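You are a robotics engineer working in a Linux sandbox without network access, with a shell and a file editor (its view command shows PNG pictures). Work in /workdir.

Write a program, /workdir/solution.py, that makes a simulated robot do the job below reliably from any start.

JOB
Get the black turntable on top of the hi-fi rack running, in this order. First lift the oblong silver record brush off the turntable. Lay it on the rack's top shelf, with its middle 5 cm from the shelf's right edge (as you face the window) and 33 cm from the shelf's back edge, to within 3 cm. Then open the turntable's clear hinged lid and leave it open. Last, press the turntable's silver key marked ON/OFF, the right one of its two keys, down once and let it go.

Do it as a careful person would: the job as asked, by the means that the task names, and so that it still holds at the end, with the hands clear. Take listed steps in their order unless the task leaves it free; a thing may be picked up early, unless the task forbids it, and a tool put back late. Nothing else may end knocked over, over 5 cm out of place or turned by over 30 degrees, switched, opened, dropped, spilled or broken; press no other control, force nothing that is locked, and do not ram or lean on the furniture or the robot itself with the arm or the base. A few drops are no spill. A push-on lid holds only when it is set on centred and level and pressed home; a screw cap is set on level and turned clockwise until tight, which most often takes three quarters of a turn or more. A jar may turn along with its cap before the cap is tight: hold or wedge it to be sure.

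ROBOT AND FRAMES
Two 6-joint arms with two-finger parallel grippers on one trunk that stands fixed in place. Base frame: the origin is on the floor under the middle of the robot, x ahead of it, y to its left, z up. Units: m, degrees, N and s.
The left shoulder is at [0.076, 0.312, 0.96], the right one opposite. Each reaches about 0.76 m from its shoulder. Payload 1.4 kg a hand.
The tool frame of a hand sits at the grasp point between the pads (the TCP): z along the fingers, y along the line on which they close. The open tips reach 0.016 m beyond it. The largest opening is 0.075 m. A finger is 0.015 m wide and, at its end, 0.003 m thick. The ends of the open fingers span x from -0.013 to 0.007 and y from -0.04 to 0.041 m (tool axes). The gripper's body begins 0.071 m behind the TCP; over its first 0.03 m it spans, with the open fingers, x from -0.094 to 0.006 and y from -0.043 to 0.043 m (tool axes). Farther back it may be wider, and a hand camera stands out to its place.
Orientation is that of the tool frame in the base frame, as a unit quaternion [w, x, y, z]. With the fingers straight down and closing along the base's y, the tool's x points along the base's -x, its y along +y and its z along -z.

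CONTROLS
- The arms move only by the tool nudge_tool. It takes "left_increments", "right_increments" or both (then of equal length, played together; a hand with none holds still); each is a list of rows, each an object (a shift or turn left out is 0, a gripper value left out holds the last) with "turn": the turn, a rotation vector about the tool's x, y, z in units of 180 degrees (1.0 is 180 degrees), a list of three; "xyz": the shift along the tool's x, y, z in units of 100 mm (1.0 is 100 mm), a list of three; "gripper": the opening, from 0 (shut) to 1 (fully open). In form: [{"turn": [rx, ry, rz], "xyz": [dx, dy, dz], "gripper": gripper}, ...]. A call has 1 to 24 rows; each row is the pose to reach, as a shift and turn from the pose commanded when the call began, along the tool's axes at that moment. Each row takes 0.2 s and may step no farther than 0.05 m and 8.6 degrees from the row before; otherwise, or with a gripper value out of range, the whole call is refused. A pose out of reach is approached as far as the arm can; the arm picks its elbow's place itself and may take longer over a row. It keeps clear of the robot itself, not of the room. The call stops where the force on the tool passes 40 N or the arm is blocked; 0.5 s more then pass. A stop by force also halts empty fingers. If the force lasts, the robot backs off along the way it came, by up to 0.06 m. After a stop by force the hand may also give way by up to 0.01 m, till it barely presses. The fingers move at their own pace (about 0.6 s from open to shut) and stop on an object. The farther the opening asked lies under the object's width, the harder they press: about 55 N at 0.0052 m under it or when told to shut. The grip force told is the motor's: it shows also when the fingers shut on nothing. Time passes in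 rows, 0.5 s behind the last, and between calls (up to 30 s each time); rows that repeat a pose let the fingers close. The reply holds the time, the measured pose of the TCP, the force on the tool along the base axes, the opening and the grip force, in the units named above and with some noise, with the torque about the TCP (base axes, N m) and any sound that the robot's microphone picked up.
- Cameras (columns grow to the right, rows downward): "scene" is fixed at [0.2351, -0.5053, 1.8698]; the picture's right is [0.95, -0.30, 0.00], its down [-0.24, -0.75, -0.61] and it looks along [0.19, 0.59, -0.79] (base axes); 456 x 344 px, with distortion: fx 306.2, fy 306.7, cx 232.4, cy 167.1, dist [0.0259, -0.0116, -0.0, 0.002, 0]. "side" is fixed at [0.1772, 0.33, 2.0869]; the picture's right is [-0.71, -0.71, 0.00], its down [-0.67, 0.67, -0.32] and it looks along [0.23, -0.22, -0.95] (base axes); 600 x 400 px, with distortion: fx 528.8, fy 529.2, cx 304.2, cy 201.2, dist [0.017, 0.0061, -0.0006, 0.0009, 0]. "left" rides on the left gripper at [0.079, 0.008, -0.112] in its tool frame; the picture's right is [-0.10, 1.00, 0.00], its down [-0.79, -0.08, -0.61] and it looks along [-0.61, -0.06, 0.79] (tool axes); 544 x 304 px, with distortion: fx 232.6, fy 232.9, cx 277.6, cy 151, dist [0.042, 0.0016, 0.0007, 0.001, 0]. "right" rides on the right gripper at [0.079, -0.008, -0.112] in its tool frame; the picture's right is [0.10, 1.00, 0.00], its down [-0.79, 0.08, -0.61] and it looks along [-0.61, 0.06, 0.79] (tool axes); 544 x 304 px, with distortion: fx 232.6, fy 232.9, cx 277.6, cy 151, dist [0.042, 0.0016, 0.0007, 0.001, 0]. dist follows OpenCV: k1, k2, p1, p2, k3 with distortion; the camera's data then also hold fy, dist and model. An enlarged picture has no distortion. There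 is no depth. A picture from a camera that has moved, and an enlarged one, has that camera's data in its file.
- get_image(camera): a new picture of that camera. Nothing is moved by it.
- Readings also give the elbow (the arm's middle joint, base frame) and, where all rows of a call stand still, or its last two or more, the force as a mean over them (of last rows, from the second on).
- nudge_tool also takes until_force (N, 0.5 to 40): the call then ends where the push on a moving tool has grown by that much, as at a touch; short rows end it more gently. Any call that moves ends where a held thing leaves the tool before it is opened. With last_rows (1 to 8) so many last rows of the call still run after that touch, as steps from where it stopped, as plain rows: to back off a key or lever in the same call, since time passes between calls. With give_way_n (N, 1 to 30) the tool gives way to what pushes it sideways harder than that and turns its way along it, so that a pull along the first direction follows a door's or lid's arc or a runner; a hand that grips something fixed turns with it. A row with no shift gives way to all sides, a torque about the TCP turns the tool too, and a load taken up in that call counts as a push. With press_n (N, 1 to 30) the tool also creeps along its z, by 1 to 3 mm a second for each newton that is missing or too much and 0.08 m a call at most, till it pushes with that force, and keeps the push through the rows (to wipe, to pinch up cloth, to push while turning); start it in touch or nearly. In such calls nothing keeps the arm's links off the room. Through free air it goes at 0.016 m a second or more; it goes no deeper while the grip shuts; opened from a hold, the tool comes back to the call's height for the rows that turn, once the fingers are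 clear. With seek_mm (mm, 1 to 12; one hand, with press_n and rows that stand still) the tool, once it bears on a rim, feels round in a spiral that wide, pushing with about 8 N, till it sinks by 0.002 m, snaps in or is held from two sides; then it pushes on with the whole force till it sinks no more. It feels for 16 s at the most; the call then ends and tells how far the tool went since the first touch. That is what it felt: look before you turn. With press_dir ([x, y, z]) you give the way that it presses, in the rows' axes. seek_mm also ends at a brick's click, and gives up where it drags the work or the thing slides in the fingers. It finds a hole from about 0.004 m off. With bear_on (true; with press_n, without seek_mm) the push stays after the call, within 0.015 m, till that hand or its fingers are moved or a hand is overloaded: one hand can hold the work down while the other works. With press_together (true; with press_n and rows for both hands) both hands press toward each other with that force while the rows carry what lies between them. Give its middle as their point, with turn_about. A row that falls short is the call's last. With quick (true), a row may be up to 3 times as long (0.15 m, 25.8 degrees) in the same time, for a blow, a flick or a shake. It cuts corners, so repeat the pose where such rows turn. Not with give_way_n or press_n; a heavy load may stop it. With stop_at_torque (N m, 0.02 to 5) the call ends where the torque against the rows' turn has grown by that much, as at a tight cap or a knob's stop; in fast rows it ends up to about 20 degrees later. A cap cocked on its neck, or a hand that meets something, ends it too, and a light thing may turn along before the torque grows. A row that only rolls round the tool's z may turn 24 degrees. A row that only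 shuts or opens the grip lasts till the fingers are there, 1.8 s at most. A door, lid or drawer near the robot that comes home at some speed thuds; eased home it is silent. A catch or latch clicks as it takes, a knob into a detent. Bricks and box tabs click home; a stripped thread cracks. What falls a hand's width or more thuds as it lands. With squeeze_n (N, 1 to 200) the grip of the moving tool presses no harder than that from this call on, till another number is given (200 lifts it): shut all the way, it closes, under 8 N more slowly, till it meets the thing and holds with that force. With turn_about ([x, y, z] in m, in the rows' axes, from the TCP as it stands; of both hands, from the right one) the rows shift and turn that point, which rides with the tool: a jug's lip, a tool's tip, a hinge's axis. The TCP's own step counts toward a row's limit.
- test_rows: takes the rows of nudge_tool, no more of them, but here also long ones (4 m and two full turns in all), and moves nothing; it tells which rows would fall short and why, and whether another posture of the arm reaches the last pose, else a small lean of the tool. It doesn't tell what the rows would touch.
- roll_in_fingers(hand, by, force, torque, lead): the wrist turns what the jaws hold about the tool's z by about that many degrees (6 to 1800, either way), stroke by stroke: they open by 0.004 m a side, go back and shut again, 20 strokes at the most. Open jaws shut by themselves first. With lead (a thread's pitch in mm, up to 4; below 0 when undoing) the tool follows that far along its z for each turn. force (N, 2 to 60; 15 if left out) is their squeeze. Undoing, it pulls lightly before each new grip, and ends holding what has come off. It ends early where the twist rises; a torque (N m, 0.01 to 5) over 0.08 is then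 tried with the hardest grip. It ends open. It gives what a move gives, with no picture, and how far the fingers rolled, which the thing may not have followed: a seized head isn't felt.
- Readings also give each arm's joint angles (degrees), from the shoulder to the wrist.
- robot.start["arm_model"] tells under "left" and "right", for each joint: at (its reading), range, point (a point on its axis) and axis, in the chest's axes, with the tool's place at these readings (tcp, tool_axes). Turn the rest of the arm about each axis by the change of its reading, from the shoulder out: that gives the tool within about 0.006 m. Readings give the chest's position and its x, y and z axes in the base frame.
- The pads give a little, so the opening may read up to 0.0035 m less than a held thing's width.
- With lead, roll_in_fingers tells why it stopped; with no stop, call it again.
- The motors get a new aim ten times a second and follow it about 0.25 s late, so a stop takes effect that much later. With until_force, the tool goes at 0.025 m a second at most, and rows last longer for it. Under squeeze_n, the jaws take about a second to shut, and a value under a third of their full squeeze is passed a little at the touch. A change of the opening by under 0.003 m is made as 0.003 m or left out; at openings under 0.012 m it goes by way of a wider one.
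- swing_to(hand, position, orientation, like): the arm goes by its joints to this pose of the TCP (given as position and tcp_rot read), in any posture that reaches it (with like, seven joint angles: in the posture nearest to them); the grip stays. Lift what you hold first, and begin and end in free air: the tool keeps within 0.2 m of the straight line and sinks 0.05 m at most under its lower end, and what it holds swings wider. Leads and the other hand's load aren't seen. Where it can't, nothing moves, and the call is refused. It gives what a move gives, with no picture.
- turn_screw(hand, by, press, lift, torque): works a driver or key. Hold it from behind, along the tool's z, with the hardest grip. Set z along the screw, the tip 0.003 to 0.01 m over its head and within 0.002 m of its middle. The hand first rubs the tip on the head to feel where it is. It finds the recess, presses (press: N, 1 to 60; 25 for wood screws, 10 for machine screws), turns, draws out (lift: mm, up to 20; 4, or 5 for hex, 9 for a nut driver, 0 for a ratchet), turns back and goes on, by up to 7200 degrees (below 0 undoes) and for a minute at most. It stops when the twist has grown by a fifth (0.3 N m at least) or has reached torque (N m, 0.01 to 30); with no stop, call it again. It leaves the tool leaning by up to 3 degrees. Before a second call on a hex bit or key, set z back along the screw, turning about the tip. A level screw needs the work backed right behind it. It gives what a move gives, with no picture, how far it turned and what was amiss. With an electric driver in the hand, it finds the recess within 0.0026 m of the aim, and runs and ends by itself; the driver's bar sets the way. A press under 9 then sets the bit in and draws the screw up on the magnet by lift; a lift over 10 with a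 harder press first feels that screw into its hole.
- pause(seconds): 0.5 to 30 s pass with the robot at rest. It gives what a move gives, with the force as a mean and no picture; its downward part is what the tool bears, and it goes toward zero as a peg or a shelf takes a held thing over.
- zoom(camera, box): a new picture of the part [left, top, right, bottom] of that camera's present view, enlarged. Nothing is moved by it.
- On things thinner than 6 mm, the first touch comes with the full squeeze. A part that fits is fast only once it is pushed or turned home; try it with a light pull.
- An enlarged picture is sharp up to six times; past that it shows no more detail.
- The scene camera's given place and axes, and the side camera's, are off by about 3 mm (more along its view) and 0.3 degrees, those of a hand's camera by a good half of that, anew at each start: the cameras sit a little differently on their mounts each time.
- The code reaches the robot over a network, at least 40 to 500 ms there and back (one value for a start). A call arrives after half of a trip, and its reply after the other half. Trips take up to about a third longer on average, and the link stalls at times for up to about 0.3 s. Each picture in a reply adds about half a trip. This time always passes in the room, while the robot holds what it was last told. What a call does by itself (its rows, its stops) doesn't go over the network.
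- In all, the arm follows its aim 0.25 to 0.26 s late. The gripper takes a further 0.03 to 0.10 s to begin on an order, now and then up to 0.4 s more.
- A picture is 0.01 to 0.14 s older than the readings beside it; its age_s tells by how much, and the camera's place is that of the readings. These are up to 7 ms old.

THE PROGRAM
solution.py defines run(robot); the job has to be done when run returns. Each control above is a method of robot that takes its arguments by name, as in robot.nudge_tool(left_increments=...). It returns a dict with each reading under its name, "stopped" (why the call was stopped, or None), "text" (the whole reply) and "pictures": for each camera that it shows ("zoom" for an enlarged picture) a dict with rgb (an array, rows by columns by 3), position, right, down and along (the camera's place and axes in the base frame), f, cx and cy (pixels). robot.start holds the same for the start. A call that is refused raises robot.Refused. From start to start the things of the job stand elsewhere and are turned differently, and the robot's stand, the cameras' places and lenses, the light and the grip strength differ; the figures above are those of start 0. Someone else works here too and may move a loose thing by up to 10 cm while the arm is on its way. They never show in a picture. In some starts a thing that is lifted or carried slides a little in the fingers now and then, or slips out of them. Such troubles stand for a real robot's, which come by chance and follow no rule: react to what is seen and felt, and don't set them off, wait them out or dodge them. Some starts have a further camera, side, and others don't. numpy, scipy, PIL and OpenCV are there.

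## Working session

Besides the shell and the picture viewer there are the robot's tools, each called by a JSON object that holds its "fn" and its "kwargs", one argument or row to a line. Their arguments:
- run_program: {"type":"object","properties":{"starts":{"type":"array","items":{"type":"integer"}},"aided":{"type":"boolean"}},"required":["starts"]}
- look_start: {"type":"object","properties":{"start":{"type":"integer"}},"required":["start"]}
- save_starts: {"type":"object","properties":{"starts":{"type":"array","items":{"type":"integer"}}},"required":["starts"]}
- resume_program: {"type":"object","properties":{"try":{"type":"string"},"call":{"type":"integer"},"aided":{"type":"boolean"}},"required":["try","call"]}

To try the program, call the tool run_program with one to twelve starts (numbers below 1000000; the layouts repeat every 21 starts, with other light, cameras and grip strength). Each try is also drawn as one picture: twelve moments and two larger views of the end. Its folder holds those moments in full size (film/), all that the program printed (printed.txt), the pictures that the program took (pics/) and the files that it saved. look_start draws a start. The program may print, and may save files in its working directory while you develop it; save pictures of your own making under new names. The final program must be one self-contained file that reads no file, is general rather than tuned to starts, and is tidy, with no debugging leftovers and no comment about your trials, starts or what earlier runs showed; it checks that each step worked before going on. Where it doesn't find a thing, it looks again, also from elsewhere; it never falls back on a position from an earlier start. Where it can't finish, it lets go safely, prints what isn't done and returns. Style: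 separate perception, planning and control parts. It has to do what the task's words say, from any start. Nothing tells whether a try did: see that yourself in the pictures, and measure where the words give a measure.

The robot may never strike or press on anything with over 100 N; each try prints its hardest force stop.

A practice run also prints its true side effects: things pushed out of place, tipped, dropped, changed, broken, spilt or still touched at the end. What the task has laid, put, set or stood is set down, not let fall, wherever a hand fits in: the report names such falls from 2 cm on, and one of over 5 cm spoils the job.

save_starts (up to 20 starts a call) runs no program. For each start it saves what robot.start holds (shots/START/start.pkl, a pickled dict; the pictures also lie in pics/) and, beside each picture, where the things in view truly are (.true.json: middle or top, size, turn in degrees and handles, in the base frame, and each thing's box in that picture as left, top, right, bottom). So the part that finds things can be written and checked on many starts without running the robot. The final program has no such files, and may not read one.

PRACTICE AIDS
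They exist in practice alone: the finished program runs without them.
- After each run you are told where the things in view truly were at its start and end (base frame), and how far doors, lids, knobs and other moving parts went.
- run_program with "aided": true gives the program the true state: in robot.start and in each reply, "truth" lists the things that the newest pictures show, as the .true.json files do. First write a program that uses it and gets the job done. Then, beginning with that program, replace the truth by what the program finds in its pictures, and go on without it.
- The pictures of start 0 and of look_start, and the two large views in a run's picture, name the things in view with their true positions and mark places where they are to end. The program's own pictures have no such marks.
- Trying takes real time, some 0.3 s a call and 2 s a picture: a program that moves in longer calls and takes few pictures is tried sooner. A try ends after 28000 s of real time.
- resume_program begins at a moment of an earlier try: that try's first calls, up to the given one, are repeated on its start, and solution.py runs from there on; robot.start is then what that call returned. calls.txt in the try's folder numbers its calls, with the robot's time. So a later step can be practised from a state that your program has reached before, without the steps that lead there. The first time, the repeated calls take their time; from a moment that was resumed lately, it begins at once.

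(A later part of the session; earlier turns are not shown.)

{"fn": "run_program", "kwargs": {
  "starts": [2027,2028,2029,2030,2031,2032,2033,2034,2035,2036,2045,2047]
}}

```text
start 2027: the program ran to its end; ended at 242 s after 165 calls; force stops 0; side effects: none; picture: runs/028_start2027/film.png
truly, at the start (base frame, m): carbon record brush middle [0.561, 0.048, 1.062], turned 0.0 degrees; turntable lid middle [0.571, 0.254, 1.028], turned to -0.0 degrees (shut 0.0, open 75.0); black turntable start key middle [0.415, 0.089, 0.98], slid to -0.0 (shut 0.0, open 0.002); brass weight middle [0.415, 0.436, 0.986], turned -90.0 degrees; fir cone middle [0.451, -0.478, 0.967], turned -96.0 degrees; stylus box lid middle [0.459, 0.537, 0.916], turned to -0.0 degrees (shut 0.0, open 105.0); stylus box middle [0.46, 0.537, 0.899], turned -90.0 degrees; fir cone middle [0.399, -0.605, 0.965], turned 76.0 degrees; right speaker grille middle [0.373, -0.549, 0.639], turned -102.0 degrees; black turntable speed key middle [0.415, 0.129, 0.98], slid to -0.0 (shut 0.0, open 0.002); red ornament middle [0.4, 0.001, 0.649], turned -90.0 degrees; right loudspeaker middle [0.491, -0.574, 0.638], turned -102.0 degrees; record middle [0.59, 0.304, 0.995], turned -90.0 degrees; black turntable platter middle [0.59, 0.304, 0.981], turned to -0.0 degrees (shut 0.0, open 360.0); disc player power key middle [0.398, 0.435, 0.675], slid to -0.0 (shut 0.0, open 0.002); disc player next key middle [0.398, 0.066, 0.701], slid to -0.0 (shut 0.0, open 0.002)
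truly, at the end (base frame, m): carbon record brush middle [0.477, -0.041, 0.904], turned 17.0 degrees; turntable lid middle [0.76, 0.254, 1.188], turned to 73.8 degrees (shut 0.0, open 75.0); black turntable start key middle [0.415, 0.089, 0.98], slid to -0.0 (shut 0.0, open 0.002); fir cone middle [0.451, -0.478, 0.967], turned -96.0 degrees; brass weight middle [0.415, 0.436, 0.986], turned -90.0 degrees; fir cone middle [0.399, -0.605, 0.965], turned 76.0 degrees; stylus box lid middle [0.459, 0.537, 0.916], turned to -0.0 degrees (shut 0.0, open 105.0); black turntable speed key middle [0.415, 0.129, 0.98], slid to -0.0 (shut 0.0, open 0.002)
truly, parts that move: turntable lid turns from 0 (shut) to 75 (open) degrees: -0 at the start, -0 to 73.8 on the way, 73.8 at the end; black turntable start key slides from 0 (shut) to 2 (open) mm: -0 at the start, -0 to 2 on the way, -0 at the end; stylus box lid turns from 0 (shut) to 105 (open) degrees: -0 at the start, -0 to -0 on the way, -0 at the end; black turntable speed key slides from 0 (shut) to 2 (open) mm: -0 at the start, -0 to -0 on the way, -0 at the end; black turntable platter turns from 0 (shut) to 360 (open) degrees: -0 at the start, -0 to 775.8 on the way, 775.8 at the end; disc player power key slides from 0 (shut) to 2 (open) mm: -0 at the start, -0 to -0 on the way, -0 at the end; disc player next key slides from 0 (shut) to 2 (open) mm: -0 at the start, -0 to -0 on the way, -0 at the end; disc player back key slides from 0 (shut) to 2 (open) mm: -0 at the start, -0 to -0 on the way, -0 at the end
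the left arm stopped: stopped in row 4 (left hand): the held thing left the tool; the commanded pose is now the measured one
the brush has slid in the fingers
Done: the brush lies on the shelf, the lid is open and the turntable runs.

start 2028: the program ran to its end; ended at 226 s after 158 calls; force stops 0; side effects: none; picture: runs/028_start2028/film.png
truly, at the start (base frame, m): carbon record brush middle [0.533, 0.176, 1.062], turned 0.0 degrees; turntable lid middle [0.571, 0.254, 1.028], turned to -0.0 degrees (shut 0.0, open 75.0); black turntable start key middle [0.415, 0.089, 0.98], slid to -0.0 (shut 0.0, open 0.002); brass weight middle [0.415, 0.436, 0.986], turned -90.0 degrees; stylus box lid middle [0.459, 0.537, 0.916], turned to -0.0 degrees (shut 0.0, open 105.0); stylus box middle [0.46, 0.537, 0.899], turned -90.0 degrees; right speaker grille middle [0.373, -0.549, 0.639], turned -102.0 degrees; right loudspeaker middle [0.491, -0.574, 0.638], turned -102.0 degrees; red ornament middle [0.4, 0.001, 0.649], turned -90.0 degrees; black turntable speed key middle [0.415, 0.129, 0.98], slid to -0.0 (shut 0.0, open 0.002); record middle [0.59, 0.304, 0.995], turned -90.0 degrees; black turntable platter middle [0.59, 0.304, 0.981], turned to -0.0 degrees (shut 0.0, open 360.0); disc player power key middle [0.398, 0.435, 0.675], slid to -0.0 (shut 0.0, open 0.002); disc player next key middle [0.398, 0.066, 0.701], slid to -0.0 (shut 0.0, open 0.002); disc tray middle [0.491, 0.375, 0.726], slid to 0.0 (shut 0.0, open 0.15); black turntable middle [0.577, 0.254, 0.952], turned -90.0 degrees
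truly, at the end (base frame, m): carbon record brush middle [0.465, -0.051, 0.904], turned 15.0 degrees; turntable lid middle [0.755, 0.254, 1.187], turned to 72.2 degrees (shut 0.0, open 75.0); black turntable start key middle [0.415, 0.089, 0.98], slid to -0.0 (shut 0.0, open 0.002); fir cone middle [0.451, -0.478, 0.967], turned -96.0 degrees; brass weight middle [0.415, 0.436, 0.986], turned -90.0 degrees; fir cone middle [0.399, -0.605, 0.965], turned 76.0 degrees; stylus box lid middle [0.459, 0.537, 0.916], turned to -0.0 degrees (shut 0.0, open 105.0); black turntable speed key middle [0.415, 0.129, 0.98], slid to -0.0 (shut 0.0, open 0.002)
truly, parts that move: turntable lid turns from 0 (shut) to 75 (open) degrees: -0 at the start, -0 to 72.2 on the way, 72.2 at the end; black turntable start key slides from 0 (shut) to 2 (open) mm: -0 at the start, -0 to 2 on the way, -0 at the end; stylus box lid turns from 0 (shut) to 105 (open) degrees: -0 at the start, -0 to -0 on the way, -0 at the end; black turntable speed key slides from 0 (shut) to 2 (open) mm: -0 at the start, -0 to -0 on the way, -0 at the end; black turntable platter turns from 0 (shut) to 360 (open) degrees: -0 at the start, -0 to 1125.4 on the way, 1125.4 at the end; disc player power key slides from 0 (shut) to 2 (open) mm: -0 at the start, -0 to -0 on the way, -0 at the end; disc player next key slides from 0 (shut) to 2 (open) mm: -0 at the start, -0 to -0 on the way, -0 at the end; disc tray slides from 0 (shut) to 150 (open) mm: 0 at the start, 0 to 0 on the way, 0 at the end
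Done: the brush lies on the shelf, the lid is open and the turntable runs.

start 2029: the program ran to its end; ended at 183 s after 130 calls; force stops 0; side effects: none; picture: runs/028_start2029/film.png
truly, at the start (base frame, m): carbon record brush middle [0.482, 0.271, 1.062], turned 0.0 degrees; turntable lid middle [0.571, 0.254, 1.028], turned to -0.0 degrees (shut 0.0, open 75.0); black turntable start key middle [0.415, 0.089, 0.98], slid to -0.0 (shut 0.0, open 0.002); brass weight middle [0.415, 0.436, 0.986], turned -90.0 degrees; fir cone middle [0.451, -0.478, 0.967], turned -96.0 degrees; stylus box lid middle [0.459, 0.537, 0.916], turned to -0.0 degrees (shut 0.0, open 105.0); stylus box middle [0.46, 0.537, 0.899], turned -90.0 degrees; fir cone middle [0.399, -0.605, 0.965], turned 76.0 degrees; right speaker grille middle [0.373, -0.549, 0.639], turned -102.0 degrees; black turntable speed key middle [0.415, 0.129, 0.98], slid to -0.0 (shut 0.0, open 0.002); right loudspeaker middle [0.491, -0.574, 0.638], turned -102.0 degrees; red ornament middle [0.4, 0.001, 0.649], turned -90.0 degrees; record middle [0.59, 0.304, 0.995], turned -90.0 degrees; black turntable platter middle [0.59, 0.304, 0.981], turned to -0.0 degrees (shut 0.0, open 360.0); disc player power key middle [0.398, 0.435, 0.675], slid to -0.0 (shut 0.0, open 0.002); disc player next key middle [0.398, 0.066, 0.701], slid to -0.0 (shut 0.0, open 0.002)
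truly, at the end (base frame, m): carbon record brush middle [0.469, -0.045, 0.904], turned 14.0 degrees; turntable lid middle [0.755, 0.254, 1.187], turned to 72.4 degrees (shut 0.0, open 75.0); black turntable start key middle [0.415, 0.089, 0.98], slid to -0.0 (shut 0.0, open 0.002); fir cone middle [0.451, -0.478, 0.967], turned -96.0 degrees; brass weight middle [0.415, 0.436, 0.986], turned -90.0 degrees; fir cone middle [0.399, -0.605, 0.965], turned 76.0 degrees; stylus box lid middle [0.459, 0.537, 0.916], turned to -0.0 degrees (shut 0.0, open 105.0); stylus box middle [0.46, 0.537, 0.899], turned -90.0 degrees; black turntable speed key middle [0.415, 0.129, 0.98], slid to -0.0 (shut 0.0, open 0.002)
truly, parts that move: turntable lid turns from 0 (shut) to 75 (open) degrees: -0 at the start, -0 to 72.4 on the way, 72.4 at the end; black turntable start key slides from 0 (shut) to 2 (open) mm: -0 at the start, -0 to 2 on the way, -0 at the end; stylus box lid turns from 0 (shut) to 105 (open) degrees: -0 at the start, -0 to -0 on the way, -0 at the end; black turntable speed key slides from 0 (shut) to 2 (open) mm: -0 at the start, -0 to -0 on the way, -0 at the end; black turntable platter turns from 0 (shut) to 360 (open) degrees: -0 at the start, -0 to 749.8 on the way, 749.8 at the end; disc player power key slides from 0 (shut) to 2 (open) mm: -0 at the start, -0 to -0 on the way, -0 at the end; disc player next key slides from 0 (shut) to 2 (open) mm: -0 at the start, -0 to -0 on the way, -0 at the end; disc player back key slides from 0 (shut) to 2 (open) mm: -0 at the start, -0 to -0 on the way, -0 at the end
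Done: the brush lies on the shelf, the lid is open and the turntable runs.

start 2030: the program ran to its end; ended at 41 s after 38 calls; force stops 0; side effects: none; picture: runs/028_start2030/film.png
truly, at the start (base frame, m): carbon record brush middle [0.515, -0.002, 1.062], turned 0.0 degrees; turntable lid middle [0.621, 0.204, 1.028], turned to -0.0 degrees (shut 0.0, open 75.0); black turntable start key middle [0.465, 0.039, 0.98], slid to -0.0 (shut 0.0, open 0.002); brass weight middle [0.465, 0.386, 0.986], turned -90.0 degrees; fir cone middle [0.501, -0.528, 0.967], turned -96.0 degrees; stylus box lid middle [0.509, 0.487, 0.916], turned to -0.0 degrees (shut 0.0, open 105.0); stylus box middle [0.51, 0.487, 0.899], turned -90.0 degrees; red ornament middle [0.45, -0.049, 0.649], turned -90.0 degrees; disc player next key middle [0.448, 0.016, 0.701], slid to -0.0 (shut 0.0, open 0.002); right speaker grille middle [0.423, -0.599, 0.639], turned -102.0 degrees; black turntable speed key middle [0.465, 0.079, 0.98], slid to -0.0 (shut 0.0, open 0.002); disc player back key middle [0.448, 0.052, 0.701], slid to -0.0 (shut 0.0, open 0.002); disc player power key middle [0.448, 0.385, 0.675], slid to -0.0 (shut 0.0, open 0.002); disc player stop key middle [0.448, 0.092, 0.701], slid to -0.0 (shut 0.0, open 0.002); right loudspeaker middle [0.541, -0.624, 0.638], turned -102.0 degrees; black turntable cue lever middle [0.682, 0.024, 0.985], turned to -0.0 degrees (shut 0.0, open 50.0)
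truly, at the end (base frame, m): carbon record brush middle [0.515, -0.002, 1.062], turned 0.0 degrees; turntable lid middle [0.621, 0.204, 1.028], turned to -0.0 degrees (shut 0.0, open 75.0); black turntable start key middle [0.465, 0.039, 0.98], slid to -0.0 (shut 0.0, open 0.002); fir cone middle [0.501, -0.528, 0.967], turned -96.0 degrees; fir cone middle [0.449, -0.655, 0.965], turned 76.0 degrees; right speaker grille middle [0.423, -0.599, 0.639], turned -102.0 degrees
truly, parts that move: turntable lid turns from 0 (shut) to 75 (open) degrees: -0 at the start, -0 to -0 on the way, -0 at the end; black turntable start key slides from 0 (shut) to 2 (open) mm: -0 at the start, -0 to -0 on the way, -0 at the end; stylus box lid turns from 0 (shut) to 105 (open) degrees: -0 at the start, -0 to -0 on the way, -0 at the end; disc player next key slides from 0 (shut) to 2 (open) mm: -0 at the start, -0 to -0 on the way, -0 at the end; black turntable speed key slides from 0 (shut) to 2 (open) mm: -0 at the start, -0 to -0 on the way, -0 at the end; disc player back key slides from 0 (shut) to 2 (open) mm: -0 at the start, -0 to -0 on the way, -0 at the end; disc player power key slides from 0 (shut) to 2 (open) mm: -0 at the start, -0 to -0 on the way, -0 at the end; disc player stop key slides from 0 (shut) to 2 (open) mm: -0 at the start, -0 to -0 on the way, -0 at the end
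Stopped: the brush was not found. Not done: lay the brush on the shelf, open the lid, check the brush, press the ON/OFF key, check the brush at the end.

start 2031: the program ran to its end; ended at 171 s after 127 calls; force stops 0; side effects: none; picture: runs/028_start2031/film.png
truly, at the start (base frame, m): carbon record brush middle [0.459, 0.093, 1.062], turned 0.0 degrees; turntable lid middle [0.571, 0.254, 1.028], turned to -0.0 degrees (shut 0.0, open 75.0); black turntable start key middle [0.415, 0.089, 0.98], slid to -0.0 (shut 0.0, open 0.002); brass weight middle [0.415, 0.436, 0.986], turned -90.0 degrees; fir cone middle [0.451, -0.478, 0.967], turned -96.0 degrees; stylus box lid middle [0.459, 0.537, 0.916], turned to -0.0 degrees (shut 0.0, open 105.0); stylus box middle [0.46, 0.537, 0.899], turned -90.0 degrees; fir cone middle [0.399, -0.605, 0.965], turned 76.0 degrees; right speaker grille middle [0.373, -0.549, 0.639], turned -102.0 degrees; black turntable speed key middle [0.415, 0.129, 0.98], slid to -0.0 (shut 0.0, open 0.002); right loudspeaker middle [0.491, -0.574, 0.638], turned -102.0 degrees; red ornament middle [0.4, 0.001, 0.649], turned -90.0 degrees; record middle [0.59, 0.304, 0.995], turned -90.0 degrees; black turntable platter middle [0.59, 0.304, 0.981], turned to -0.0 degrees (shut 0.0, open 360.0); disc player power key middle [0.398, 0.435, 0.675], slid to -0.0 (shut 0.0, open 0.002); disc tray middle [0.491, 0.375, 0.726], slid to 0.0 (shut 0.0, open 0.15)
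truly, at the end (base frame, m): carbon record brush middle [0.478, -0.041, 0.904], turned 23.0 degrees; turntable lid middle [0.762, 0.254, 1.188], turned to 74.3 degrees (shut 0.0, open 75.0); black turntable start key middle [0.415, 0.089, 0.98], slid to -0.0 (shut 0.0, open 0.002); fir cone middle [0.451, -0.478, 0.967], turned -96.0 degrees; brass weight middle [0.415, 0.436, 0.986], turned -90.0 degrees; fir cone middle [0.399, -0.605, 0.965], turned 76.0 degrees; stylus box lid middle [0.459, 0.537, 0.916], turned to -0.0 degrees (shut 0.0, open 105.0); black turntable speed key middle [0.415, 0.129, 0.98], slid to -0.0 (shut 0.0, open 0.002)
truly, parts that move: turntable lid turns from 0 (shut) to 75 (open) degrees: -0 at the start, -0 to 74.3 on the way, 74.3 at the end; black turntable start key slides from 0 (shut) to 2 (open) mm: -0 at the start, -0 to 2 on the way, -0 at the end; stylus box lid turns from 0 (shut) to 105 (open) degrees: -0 at the start, -0 to -0 on the way, -0 at the end; black turntable speed key slides from 0 (shut) to 2 (open) mm: -0 at the start, -0 to -0 on the way, -0 at the end; black turntable platter turns from 0 (shut) to 360 (open) degrees: -0 at the start, -0 to 823.8 on the way, 823.8 at the end; disc player power key slides from 0 (shut) to 2 (open) mm: -0 at the start, -0 to -0 on the way, -0 at the end; disc tray slides from 0 (shut) to 150 (open) mm: 0 at the start, 0 to 0 on the way, 0 at the end; disc player next key slides from 0 (shut) to 2 (open) mm: -0 at the start, -0 to -0 on the way, -0 at the end
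Done: the brush lies on the shelf, the lid is open and the turntable runs.

start 2032: the program ran to its end; ended at 212 s after 156 calls; force stops 0; side effects: none; picture: runs/028_start2032/film.png
truly, at the start (base frame, m): carbon record brush middle [0.541, -0.115, 1.062], turned -45.0 degrees; turntable lid middle [0.654, -0.154, 1.028], turned to -0.0 degrees (shut 0.0, open 75.0); black turntable start key middle [0.427, -0.16, 0.98], slid to -0.0 (shut 0.0, open 0.002); red ornament middle [0.354, -0.211, 0.649], turned -135.0 degrees; black turntable cue lever middle [0.57, -0.324, 0.985], turned to -0.0 degrees (shut 0.0, open 50.0); black turntable speed key middle [0.455, -0.132, 0.98], slid to -0.0 (shut 0.0, open 0.002); fir cone middle [0.051, -0.587, 0.967], turned -141.0 degrees; disc player stop key middle [0.453, -0.11, 0.701], slid to -0.0 (shut 0.0, open 0.002); black turntable arm tube middle [0.629, -0.341, 1.022], turned to -0.1 degrees (shut 0.0, open 14.0); brass weight middle [0.672, 0.086, 0.986], turned -135.0 degrees; black turntable tonearm middle [0.634, -0.346, 1.016], turned to -0.0 degrees (shut 0.0, open 51.0); fir cone middle [0.619, -0.004, 0.791], turned -131.0 degrees; disc player pause key middle [0.479, -0.083, 0.701], slid to -0.0 (shut 0.0, open 0.002); disc player open key middle [0.543, -0.02, 0.701], slid to -0.0 (shut 0.0, open 0.002); disc player play key middle [0.508, -0.055, 0.701], slid to -0.0 (shut 0.0, open 0.002); stylus box middle [0.776, 0.125, 0.899], turned -135.0 degrees
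truly, at the end (base frame, m): carbon record brush middle [0.38, -0.292, 0.904], turned -20.0 degrees; turntable lid middle [0.787, -0.286, 1.188], turned to 73.3 degrees (shut 0.0, open 75.0); black turntable start key middle [0.427, -0.16, 0.98], slid to -0.0 (shut 0.0, open 0.002); fir cone middle [0.051, -0.587, 0.967], turned -141.0 degrees; black turntable cue lever middle [0.57, -0.324, 0.985], turned to -0.0 degrees (shut 0.0, open 50.0); fir cone middle [-0.075, -0.639, 0.965], turned 31.0 degrees; black turntable speed key middle [0.455, -0.132, 0.98], slid to -0.0 (shut 0.0, open 0.002); black turntable arm tube middle [0.629, -0.341, 1.022], turned to -0.1 degrees (shut 0.0, open 14.0); black turntable tonearm middle [0.634, -0.346, 1.016], turned to 0.0 degrees (shut 0.0, open 51.0); brass weight middle [0.672, 0.086, 0.986], turned -135.0 degrees
truly, parts that move: turntable lid turns from 0 (shut) to 75 (open) degrees: -0 at the start, -0 to 73.3 on the way, 73.3 at the end; black turntable start key slides from 0 (shut) to 2 (open) mm: -0 at the start, -0 to 2 on the way, -0 at the end; black turntable cue lever turns from 0 (shut) to 50 (open) degrees: -0 at the start, -0 to -0 on the way, -0 at the end; black turntable speed key slides from 0 (shut) to 2 (open) mm: -0 at the start, -0 to -0 on the way, -0 at the end; disc player stop key slides from 0 (shut) to 2 (open) mm: -0 at the start, -0 to -0 on the way, -0 at the end; black turntable arm tube turns from 0 (shut) to 14 (open) degrees: -0.1 at the start, -0.1 to -0.1 on the way, -0.1 at the end; black turntable tonearm turns from 0 (shut) to 51 (open) degrees: -0 at the start, -0 to -0 on the way, 0 at the end; disc player pause key slides from 0 (shut) to 2 (open) mm: -0 at the start, -0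 to -0 on the way, -0 at the end
Done: the brush lies on the shelf, the lid is open and the turntable runs.

start 2033: the program ran to its end; ended at 182 s after 129 calls; force stops 0; side effects: none; picture: runs/028_start2033/film.png
truly, at the start (base frame, m): carbon record brush middle [0.513, 0.053, 1.062], turned 0.0 degrees; turntable lid middle [0.571, 0.254, 1.028], turned to -0.0 degrees (shut 0.0, open 75.0); black turntable start key middle [0.415, 0.089, 0.98], slid to -0.0 (shut 0.0, open 0.002); brass weight middle [0.415, 0.436, 0.986], turned -90.0 degrees; fir cone middle [0.451, -0.478, 0.967], turned -96.0 degrees; stylus box lid middle [0.459, 0.537, 0.916], turned to -0.0 degrees (shut 0.0, open 105.0); stylus box middle [0.46, 0.537, 0.899], turned -90.0 degrees; fir cone middle [0.399, -0.605, 0.965], turned 76.0 degrees; right speaker grille middle [0.373, -0.549, 0.639], turned -102.0 degrees; right loudspeaker middle [0.491, -0.574, 0.638], turned -102.0 degrees; red ornament middle [0.4, 0.001, 0.649], turned -90.0 degrees; black turntable speed key middle [0.415, 0.129, 0.98], slid to -0.0 (shut 0.0, open 0.002); record middle [0.59, 0.304, 0.995], turned -90.0 degrees; black turntable platter middle [0.59, 0.304, 0.981], turned to -0.0 degrees (shut 0.0, open 360.0); disc player power key middle [0.398, 0.435, 0.675], slid to -0.0 (shut 0.0, open 0.002); disc player next key middle [0.398, 0.066, 0.701], slid to -0.0 (shut 0.0, open 0.002)
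truly, at the end (base frame, m): carbon record brush middle [0.471, -0.044, 0.904], turned 27.0 degrees; turntable lid middle [0.754, 0.254, 1.187], turned to 72.0 degrees (shut 0.0, open 75.0); black turntable start key middle [0.415, 0.089, 0.98], slid to -0.0 (shut 0.0, open 0.002); fir cone middle [0.451, -0.478, 0.967], turned -96.0 degrees; brass weight middle [0.415, 0.436, 0.986], turned -90.0 degrees; fir cone middle [0.399, -0.605, 0.965], turned 76.0 degrees; stylus box lid middle [0.459, 0.537, 0.916], turned to -0.0 degrees (shut 0.0, open 105.0); stylus box middle [0.46, 0.537, 0.899], turned -90.0 degrees; black turntable speed key middle [0.415, 0.129, 0.98], slid to -0.0 (shut 0.0, open 0.002)
truly, parts that move: turntable lid turns from 0 (shut) to 75 (open) degrees: -0 at the start, -0 to 72 on the way, 72 at the end; black turntable start key slides from 0 (shut) to 2 (open) mm: -0 at the start, -0 to 2 on the way, -0 at the end; stylus box lid turns from 0 (shut) to 105 (open) degrees: -0 at the start, -0 to -0 on the way, -0 at the end; black turntable speed key slides from 0 (shut) to 2 (open) mm: -0 at the start, -0 to -0 on the way, -0 at the end; black turntable platter turns from 0 (shut) to 360 (open) degrees: -0 at the start, -0 to 831.8 on the way, 831.8 at the end; disc player power key slides from 0 (shut) to 2 (open) mm: -0 at the start, -0 to -0 on the way, -0 at the end; disc player next key slides from 0 (shut) to 2 (open) mm: -0 at the start, -0 to -0 on the way, -0 at the end; disc player back key slides from 0 (shut) to 2 (open) mm: -0 at the start, -0 to -0 on the way, -0 at the end
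Done: the brush lies on the shelf, the lid is open and the turntable runs.

start 2034: the program ran to its end; ended at 191 s after 132 calls; force stops 0; side effects: none; picture: runs/028_start2034/film.png
truly, at the start (base frame, m): carbon record brush middle [0.504, 0.085, 1.062], turned 0.0 degrees; turntable lid middle [0.571, 0.254, 1.028], turned to -0.0 degrees (shut 0.0, open 75.0); black turntable start key middle [0.415, 0.089, 0.98], slid to -0.0 (shut 0.0, open 0.002); brass weight middle [0.415, 0.436, 0.986], turned -90.0 degrees; fir cone middle [0.451, -0.478, 0.967], turned -96.0 degrees; stylus box lid middle [0.459, 0.537, 0.916], turned to -0.0 degrees (shut 0.0, open 105.0); stylus box middle [0.46, 0.537, 0.899], turned -90.0 degrees; right speaker grille middle [0.373, -0.549, 0.639], turned -102.0 degrees; right loudspeaker middle [0.491, -0.574, 0.638], turned -102.0 degrees; red ornament middle [0.4, 0.001, 0.649], turned -90.0 degrees; black turntable speed key middle [0.415, 0.129, 0.98], slid to -0.0 (shut 0.0, open 0.002); disc player power key middle [0.398, 0.435, 0.675], slid to -0.0 (shut 0.0, open 0.002); record middle [0.59, 0.304, 0.995], turned -90.0 degrees; black turntable platter middle [0.59, 0.304, 0.981], turned to -0.0 degrees (shut 0.0, open 360.0); disc player next key middle [0.398, 0.066, 0.701], slid to -0.0 (shut 0.0, open 0.002); disc tray middle [0.491, 0.375, 0.726], slid to 0.0 (shut 0.0, open 0.15)
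truly, at the end (base frame, m): carbon record brush middle [0.477, -0.052, 0.904], turned 13.0 degrees; turntable lid middle [0.753, 0.254, 1.187], turned to 71.8 degrees (shut 0.0, open 75.0); black turntable start key middle [0.415, 0.089, 0.98], slid to -0.0 (shut 0.0, open 0.002); fir cone middle [0.451, -0.478, 0.967], turned -96.0 degrees; fir cone middle [0.399, -0.605, 0.965], turned 76.0 degrees; brass weight middle [0.415, 0.436, 0.986], turned -90.0 degrees; stylus box lid middle [0.459, 0.537, 0.916], turned to -0.0 degrees (shut 0.0, open 105.0); stylus box middle [0.46, 0.537, 0.899], turned -90.0 degrees; black turntable speed key middle [0.415, 0.129, 0.98], slid to -0.0 (shut 0.0, open 0.002)
truly, parts that move: turntable lid turns from 0 (shut) to 75 (open) degrees: -0 at the start, -0 to 71.8 on the way, 71.8 at the end; black turntable start key slides from 0 (shut) to 2 (open) mm: -0 at the start, -0 to 2 on the way, -0 at the end; stylus box lid turns from 0 (shut) to 105 (open) degrees: -0 at the start, -0 to -0 on the way, -0 at the end; black turntable speed key slides from 0 (shut) to 2 (open) mm: -0 at the start, -0 to -0 on the way, -0 at the end; disc player power key slides from 0 (shut) to 2 (open) mm: -0 at the start, -0 to -0 on the way, -0 at the end; black turntable platter turns from 0 (shut) to 360 (open) degrees: -0 at the start, -0 to 827.8 on the way, 827.8 at the end; disc player next key slides from 0 (shut) to 2 (open) mm: -0 at the start, -0 to -0 on the way, -0 at the end; disc tray slides from 0 (shut) to 150 (open) mm: 0 at the start, 0 to 0 on the way, 0 at the end
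Done: the brush lies on the shelf, the lid is open and the turntable runs.

start 2035: the program ran to its end; ended at 349 s after 213 calls; force stops 0; side effects: none; picture: runs/028_start2035/film.png
truly, at the start (base frame, m): carbon record brush middle [0.575, 0.05, 1.062], turned 0.0 degrees; turntable lid middle [0.621, 0.204, 1.028], turned to -0.0 degrees (shut 0.0, open 75.0); black turntable start key middle [0.465, 0.039, 0.98], slid to -0.0 (shut 0.0, open 0.002); brass weight middle [0.465, 0.386, 0.986], turned -90.0 degrees; fir cone middle [0.501, -0.528, 0.967], turned -96.0 degrees; stylus box lid middle [0.509, 0.487, 0.916], turned to -0.0 degrees (shut 0.0, open 105.0); stylus box middle [0.51, 0.487, 0.899], turned -90.0 degrees; red ornament middle [0.45, -0.049, 0.649], turned -90.0 degrees; disc player next key middle [0.448, 0.016, 0.701], slid to -0.0 (shut 0.0, open 0.002); fir cone middle [0.449, -0.655, 0.965], turned 76.0 degrees; right speaker grille middle [0.423, -0.599, 0.639], turned -102.0 degrees; black turntable speed key middle [0.465, 0.079, 0.98], slid to -0.0 (shut 0.0, open 0.002); disc player back key middle [0.448, 0.052, 0.701], slid to -0.0 (shut 0.0, open 0.002); disc player power key middle [0.448, 0.385, 0.675], slid to -0.0 (shut 0.0, open 0.002); right loudspeaker middle [0.541, -0.624, 0.638], turned -102.0 degrees; disc player stop key middle [0.448, 0.092, 0.701], slid to -0.0 (shut 0.0, open 0.002)
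truly, at the end (base frame, m): carbon record brush middle [0.532, -0.087, 0.904], turned 26.0 degrees; turntable lid middle [0.798, 0.204, 1.187], turned to 70.4 degrees (shut 0.0, open 75.0); black turntable start key middle [0.465, 0.039, 0.98], slid to -0.0 (shut 0.0, open 0.002); fir cone middle [0.501, -0.528, 0.967], turned -96.0 degrees; fir cone middle [0.449, -0.655, 0.965], turned 76.0 degrees; brass weight middle [0.465, 0.386, 0.986], turned -90.0 degrees; stylus box lid middle [0.509, 0.487, 0.916], turned to -0.0 degrees (shut 0.0, open 105.0); right speaker grille middle [0.423, -0.599, 0.639], turned -102.0 degrees
truly, parts that move: turntable lid turns from 0 (shut) to 75 (open) degrees: -0 at the start, -0 to 70.4 on the way, 70.4 at the end; black turntable start key slides from 0 (shut) to 2 (open) mm: -0 at the start, -0 to 2 on the way, -0 at the end; stylus box lid turns from 0 (shut) to 105 (open) degrees: -0 at the start, -0 to -0 on the way, -0 at the end; disc player next key slides from 0 (shut) to 2 (open) mm: -0 at the start, -0 to -0 on the way, -0 at the end; black turntable speed key slides from 0 (shut) to 2 (open) mm: -0 at the start, -0 to -0 on the way, -0 at the end; disc player back key slides from 0 (shut) to 2 (open) mm: -0 at the start, -0 to -0 on the way, -0 at the end; disc player power key slides from 0 (shut) to 2 (open) mm: -0 at the start, -0 to -0 on the way, -0 at the end; disc player stop key slides from 0 (shut) to 2 (open) mm: -0 at the start, -0 to -0 on the way, -0 at the end
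the right arm stopped: stopped in row 3 (right hand): the held thing left the tool; the commanded pose is now the measured one
the brush has slid in the fingers
the left arm stopped: stopped in row 3 (left hand): the held thing left the tool; the commanded pose is now the measured one
Done: the brush lies on the shelf, the lid is open and the turntable runs.

start 2036: the program ran to its end; ended at 218 s after 153 calls; force stops 0; side effects: none; picture: runs/028_start2036/film.png
truly, at the start (base frame, m): carbon record brush middle [0.611, 0.077, 1.062], turned 0.0 degrees; turntable lid middle [0.621, 0.204, 1.028], turned to -0.0 degrees (shut 0.0, open 75.0); black turntable start key middle [0.465, 0.039, 0.98], slid to -0.0 (shut 0.0, open 0.002); brass weight middle [0.465, 0.386, 0.986], turned -90.0 degrees; fir cone middle [0.501, -0.528, 0.967], turned -96.0 degrees; stylus box lid middle [0.509, 0.487, 0.916], turned to -0.0 degrees (shut 0.0, open 105.0); stylus box middle [0.51, 0.487, 0.899], turned -90.0 degrees; red ornament middle [0.45, -0.049, 0.649], turned -90.0 degrees; disc player next key middle [0.448, 0.016, 0.701], slid to -0.0 (shut 0.0, open 0.002); fir cone middle [0.449, -0.655, 0.965], turned 76.0 degrees; right speaker grille middle [0.423, -0.599, 0.639], turned -102.0 degrees; black turntable speed key middle [0.465, 0.079, 0.98], slid to -0.0 (shut 0.0, open 0.002); disc player back key middle [0.448, 0.052, 0.701], slid to -0.0 (shut 0.0, open 0.002); disc player power key middle [0.448, 0.385, 0.675], slid to -0.0 (shut 0.0, open 0.002); right loudspeaker middle [0.541, -0.624, 0.638], turned -102.0 degrees; disc player stop key middle [0.448, 0.092, 0.701], slid to -0.0 (shut 0.0, open 0.002)
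truly, at the end (base frame, m): carbon record brush middle [0.519, -0.092, 0.904], turned 26.0 degrees; turntable lid middle [0.798, 0.204, 1.187], turned to 70.5 degrees (shut 0.0, open 75.0); black turntable start key middle [0.465, 0.039, 0.98], slid to -0.0 (shut 0.0, open 0.002); fir cone middle [0.501, -0.528, 0.967], turned -96.0 degrees; brass weight middle [0.465, 0.386, 0.986], turned -90.0 degrees; fir cone middle [0.449, -0.655, 0.965], turned 76.0 degrees; stylus box lid middle [0.509, 0.487, 0.916], turned to -0.0 degrees (shut 0.0, open 105.0)
truly, parts that move: turntable lid turns from 0 (shut) to 75 (open) degrees: -0 at the start, -0 to 70.5 on the way, 70.5 at the end; black turntable start key slides from 0 (shut) to 2 (open) mm: -0 at the start, -0 to 2 on the way, -0 at the end; stylus box lid turns from 0 (shut) to 105 (open) degrees: -0 at the start, -0 to -0 on the way, -0 at the end; disc player next key slides from 0 (shut) to 2 (open) mm: -0 at the start, -0 to -0 on the way, -0 at the end; black turntable speed key slides from 0 (shut) to 2 (open) mm: -0 at the start, -0 to -0 on the way, -0 at the end; disc player back key slides from 0 (shut) to 2 (open) mm: -0 at the start, -0 to -0 on the way, -0 at the end; disc player power key slides from 0 (shut) to 2 (open) mm: -0 at the start, -0 to -0 on the way, -0 at the end; disc player stop key slides from 0 (shut) to 2 (open) mm: -0 at the start, -0 to -0 on the way, -0 at the end
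Done: the brush lies on the shelf, the lid is open and the turntable runs.

start 2045: the program ran to its end; ended at 189 s after 143 calls; force stops 0; side effects: none; picture: runs/028_start2045/film.png
truly, at the start (base frame, m): carbon record brush middle [0.554, -0.119, 1.062], turned -45.0 degrees; turntable lid middle [0.654, -0.154, 1.028], turned to -0.0 degrees (shut 0.0, open 75.0); black turntable start key middle [0.427, -0.16, 0.98], slid to -0.0 (shut 0.0, open 0.002); red ornament middle [0.354, -0.211, 0.649], turned -135.0 degrees; black turntable cue lever middle [0.57, -0.324, 0.985], turned to -0.0 degrees (shut 0.0, open 50.0); black turntable speed key middle [0.455, -0.132, 0.98], slid to -0.0 (shut 0.0, open 0.002); fir cone middle [0.051, -0.587, 0.967], turned -141.0 degrees; brass weight middle [0.672, 0.086, 0.986], turned -135.0 degrees; black turntable arm tube middle [0.629, -0.341, 1.022], turned to -0.1 degrees (shut 0.0, open 14.0); black turntable tonearm middle [0.634, -0.346, 1.016], turned to -0.0 degrees (shut 0.0, open 51.0); fir cone middle [0.619, -0.004, 0.791], turned -131.0 degrees; disc player pause key middle [0.479, -0.083, 0.701], slid to -0.0 (shut 0.0, open 0.002); disc player open key middle [0.543, -0.02, 0.701], slid to -0.0 (shut 0.0, open 0.002); disc player play key middle [0.508, -0.055, 0.701], slid to -0.0 (shut 0.0, open 0.002); stylus box middle [0.776, 0.125, 0.899], turned -135.0 degrees; stylus box lid middle [0.775, 0.126, 0.916], turned to -0.0 degrees (shut 0.0, open 105.0)
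truly, at the end (base frame, m): carbon record brush middle [0.371, -0.285, 0.904], turned -18.0 degrees; turntable lid middle [0.785, -0.284, 1.188], turned to 72.7 degrees (shut 0.0, open 75.0); black turntable start key middle [0.427, -0.16, 0.98], slid to -0.0 (shut 0.0, open 0.002); fir cone middle [0.051, -0.587, 0.967], turned -141.0 degrees; black turntable cue lever middle [0.57, -0.324, 0.985], turned to -0.0 degrees (shut 0.0, open 50.0); black turntable arm tube middle [0.629, -0.341, 1.022], turned to -0.1 degrees (shut 0.0, open 14.0); brass weight middle [0.672, 0.086, 0.986], turned -135.0 degrees; black turntable speed key middle [0.455, -0.132, 0.98], slid to -0.0 (shut 0.0, open 0.002); black turntable tonearm middle [0.634, -0.346, 1.016], turned to 0.0 degrees (shut 0.0, open 51.0)
truly, parts that move: turntable lid turns from 0 (shut) to 75 (open) degrees: -0 at the start, -0 to 72.7 on the way, 72.7 at the end; black turntable start key slides from 0 (shut) to 2 (open) mm: -0 at the start, -0 to 2 on the way, -0 at the end; black turntable cue lever turns from 0 (shut) to 50 (open) degrees: -0 at the start, -0 to -0 on the way, -0 at the end; black turntable speed key slides from 0 (shut) to 2 (open) mm: -0 at the start, -0 to -0 on the way, -0 at the end; black turntable arm tube turns from 0 (shut) to 14 (open) degrees: -0.1 at the start, -0.1 to -0.1 on the way, -0.1 at the end; black turntable tonearm turns from 0 (shut) to 51 (open) degrees: -0 at the start, -0 to -0 on the way, 0 at the end; disc player pause key slides from 0 (shut) to 2 (open) mm: -0 at the start, -0 to -0 on the way, -0 at the end; disc player open key slides from 0 (shut) to 2 (open) mm: -0 at the start, -0 to -0 on the way, -0 at the end
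Done: the brush lies on the shelf, the lid is open and the turntable runs.

start 2047: the program ran to its end; ended at 207 s after 128 calls; force stops 0; side effects: none; picture: runs/028_start2047/film.png
truly, at the start (base frame, m): carbon record brush middle [0.558, 0.074, 1.062], turned 0.0 degrees; turntable lid middle [0.621, 0.204, 1.028], turned to -0.0 degrees (shut 0.0, open 75.0); black turntable start key middle [0.465, 0.039, 0.98], slid to -0.0 (shut 0.0, open 0.002); brass weight middle [0.465, 0.386, 0.986], turned -90.0 degrees; stylus box lid middle [0.509, 0.487, 0.916], turned to -0.0 degrees (shut 0.0, open 105.0); stylus box middle [0.51, 0.487, 0.899], turned -90.0 degrees; red ornament middle [0.45, -0.049, 0.649], turned -90.0 degrees; disc player next key middle [0.448, 0.016, 0.701], slid to -0.0 (shut 0.0, open 0.002); right speaker grille middle [0.423, -0.599, 0.639], turned -102.0 degrees; black turntable speed key middle [0.465, 0.079, 0.98], slid to -0.0 (shut 0.0, open 0.002); disc player back key middle [0.448, 0.052, 0.701], slid to -0.0 (shut 0.0, open 0.002); disc player power key middle [0.448, 0.385, 0.675], slid to -0.0 (shut 0.0, open 0.002); right loudspeaker middle [0.541, -0.624, 0.638], turned -102.0 degrees; disc player stop key middle [0.448, 0.092, 0.701], slid to -0.0 (shut 0.0, open 0.002); black turntable cue lever middle [0.682, 0.024, 0.985], turned to -0.0 degrees (shut 0.0, open 50.0); record middle [0.64, 0.254, 0.995], turned -90.0 degrees
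truly, at the end (base frame, m): carbon record brush middle [0.532, -0.099, 0.904], turned 27.0 degrees; turntable lid middle [0.808, 0.204, 1.188], turned to 73.1 degrees (shut 0.0, open 75.0); black turntable start key middle [0.465, 0.039, 0.98], slid to -0.0 (shut 0.0, open 0.002); brass weight middle [0.465, 0.386, 0.986], turned -90.0 degrees; fir cone middle [0.501, -0.528, 0.967], turned -96.0 degrees; stylus box lid middle [0.509, 0.487, 0.916], turned to -0.0 degrees (shut 0.0, open 105.0); black turntable speed key middle [0.465, 0.079, 0.98], slid to -0.0 (shut 0.0, open 0.002)
truly, parts that move: turntable lid turns from 0 (shut) to 75 (open) degrees: -0 at the start, -0 to 73.1 on the way, 73.1 at the end; black turntable start key slides from 0 (shut) to 2 (open) mm: -0 at the start, -0 to 2 on the way, -0 at the end; stylus box lid turns from 0 (shut) to 105 (open) degrees: -0 at the start, -0 to -0 on the way, -0 at the end; disc player next key slides from 0 (shut) to 2 (open) mm: -0 at the start, -0 to -0 on the way, -0 at the end; black turntable speed key slides from 0 (shut) to 2 (open) mm: -0 at the start, -0 to -0 on the way, -0 at the end; disc player back key slides from 0 (shut) to 2 (open) mm: -0 at the start, -0 to -0 on the way, -0 at the end; disc player power key slides from 0 (shut) to 2 (open) mm: -0 at the start, -0 to -0 on the way, -0 at the end; disc player stop key slides from 0 (shut) to 2 (open) mm: -0 at the start, -0 to -0 on the way, -0 at the end
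Done: the brush lies on the shelf, the lid is open and the turntable runs.
```

```bash
cd /workdir; ls; ls runs 2>/dev/null | tail -15; wc -l src/*
```

```text
dev
pics
runs
shots
solution.py
src
start0
v
027_start3165
027_start3167
027_start3263
028_start2027
028_start2028
028_start2029
028_start2030
028_start2031
028_start2032
028_start2033
028_start2034
028_start2035
028_start2036
028_start2045
028_start2047
  210 src/1_model.py
  314 src/2_perception.py
  335 src/3_planning.py
  509 src/4_control.py
 1368 total
```

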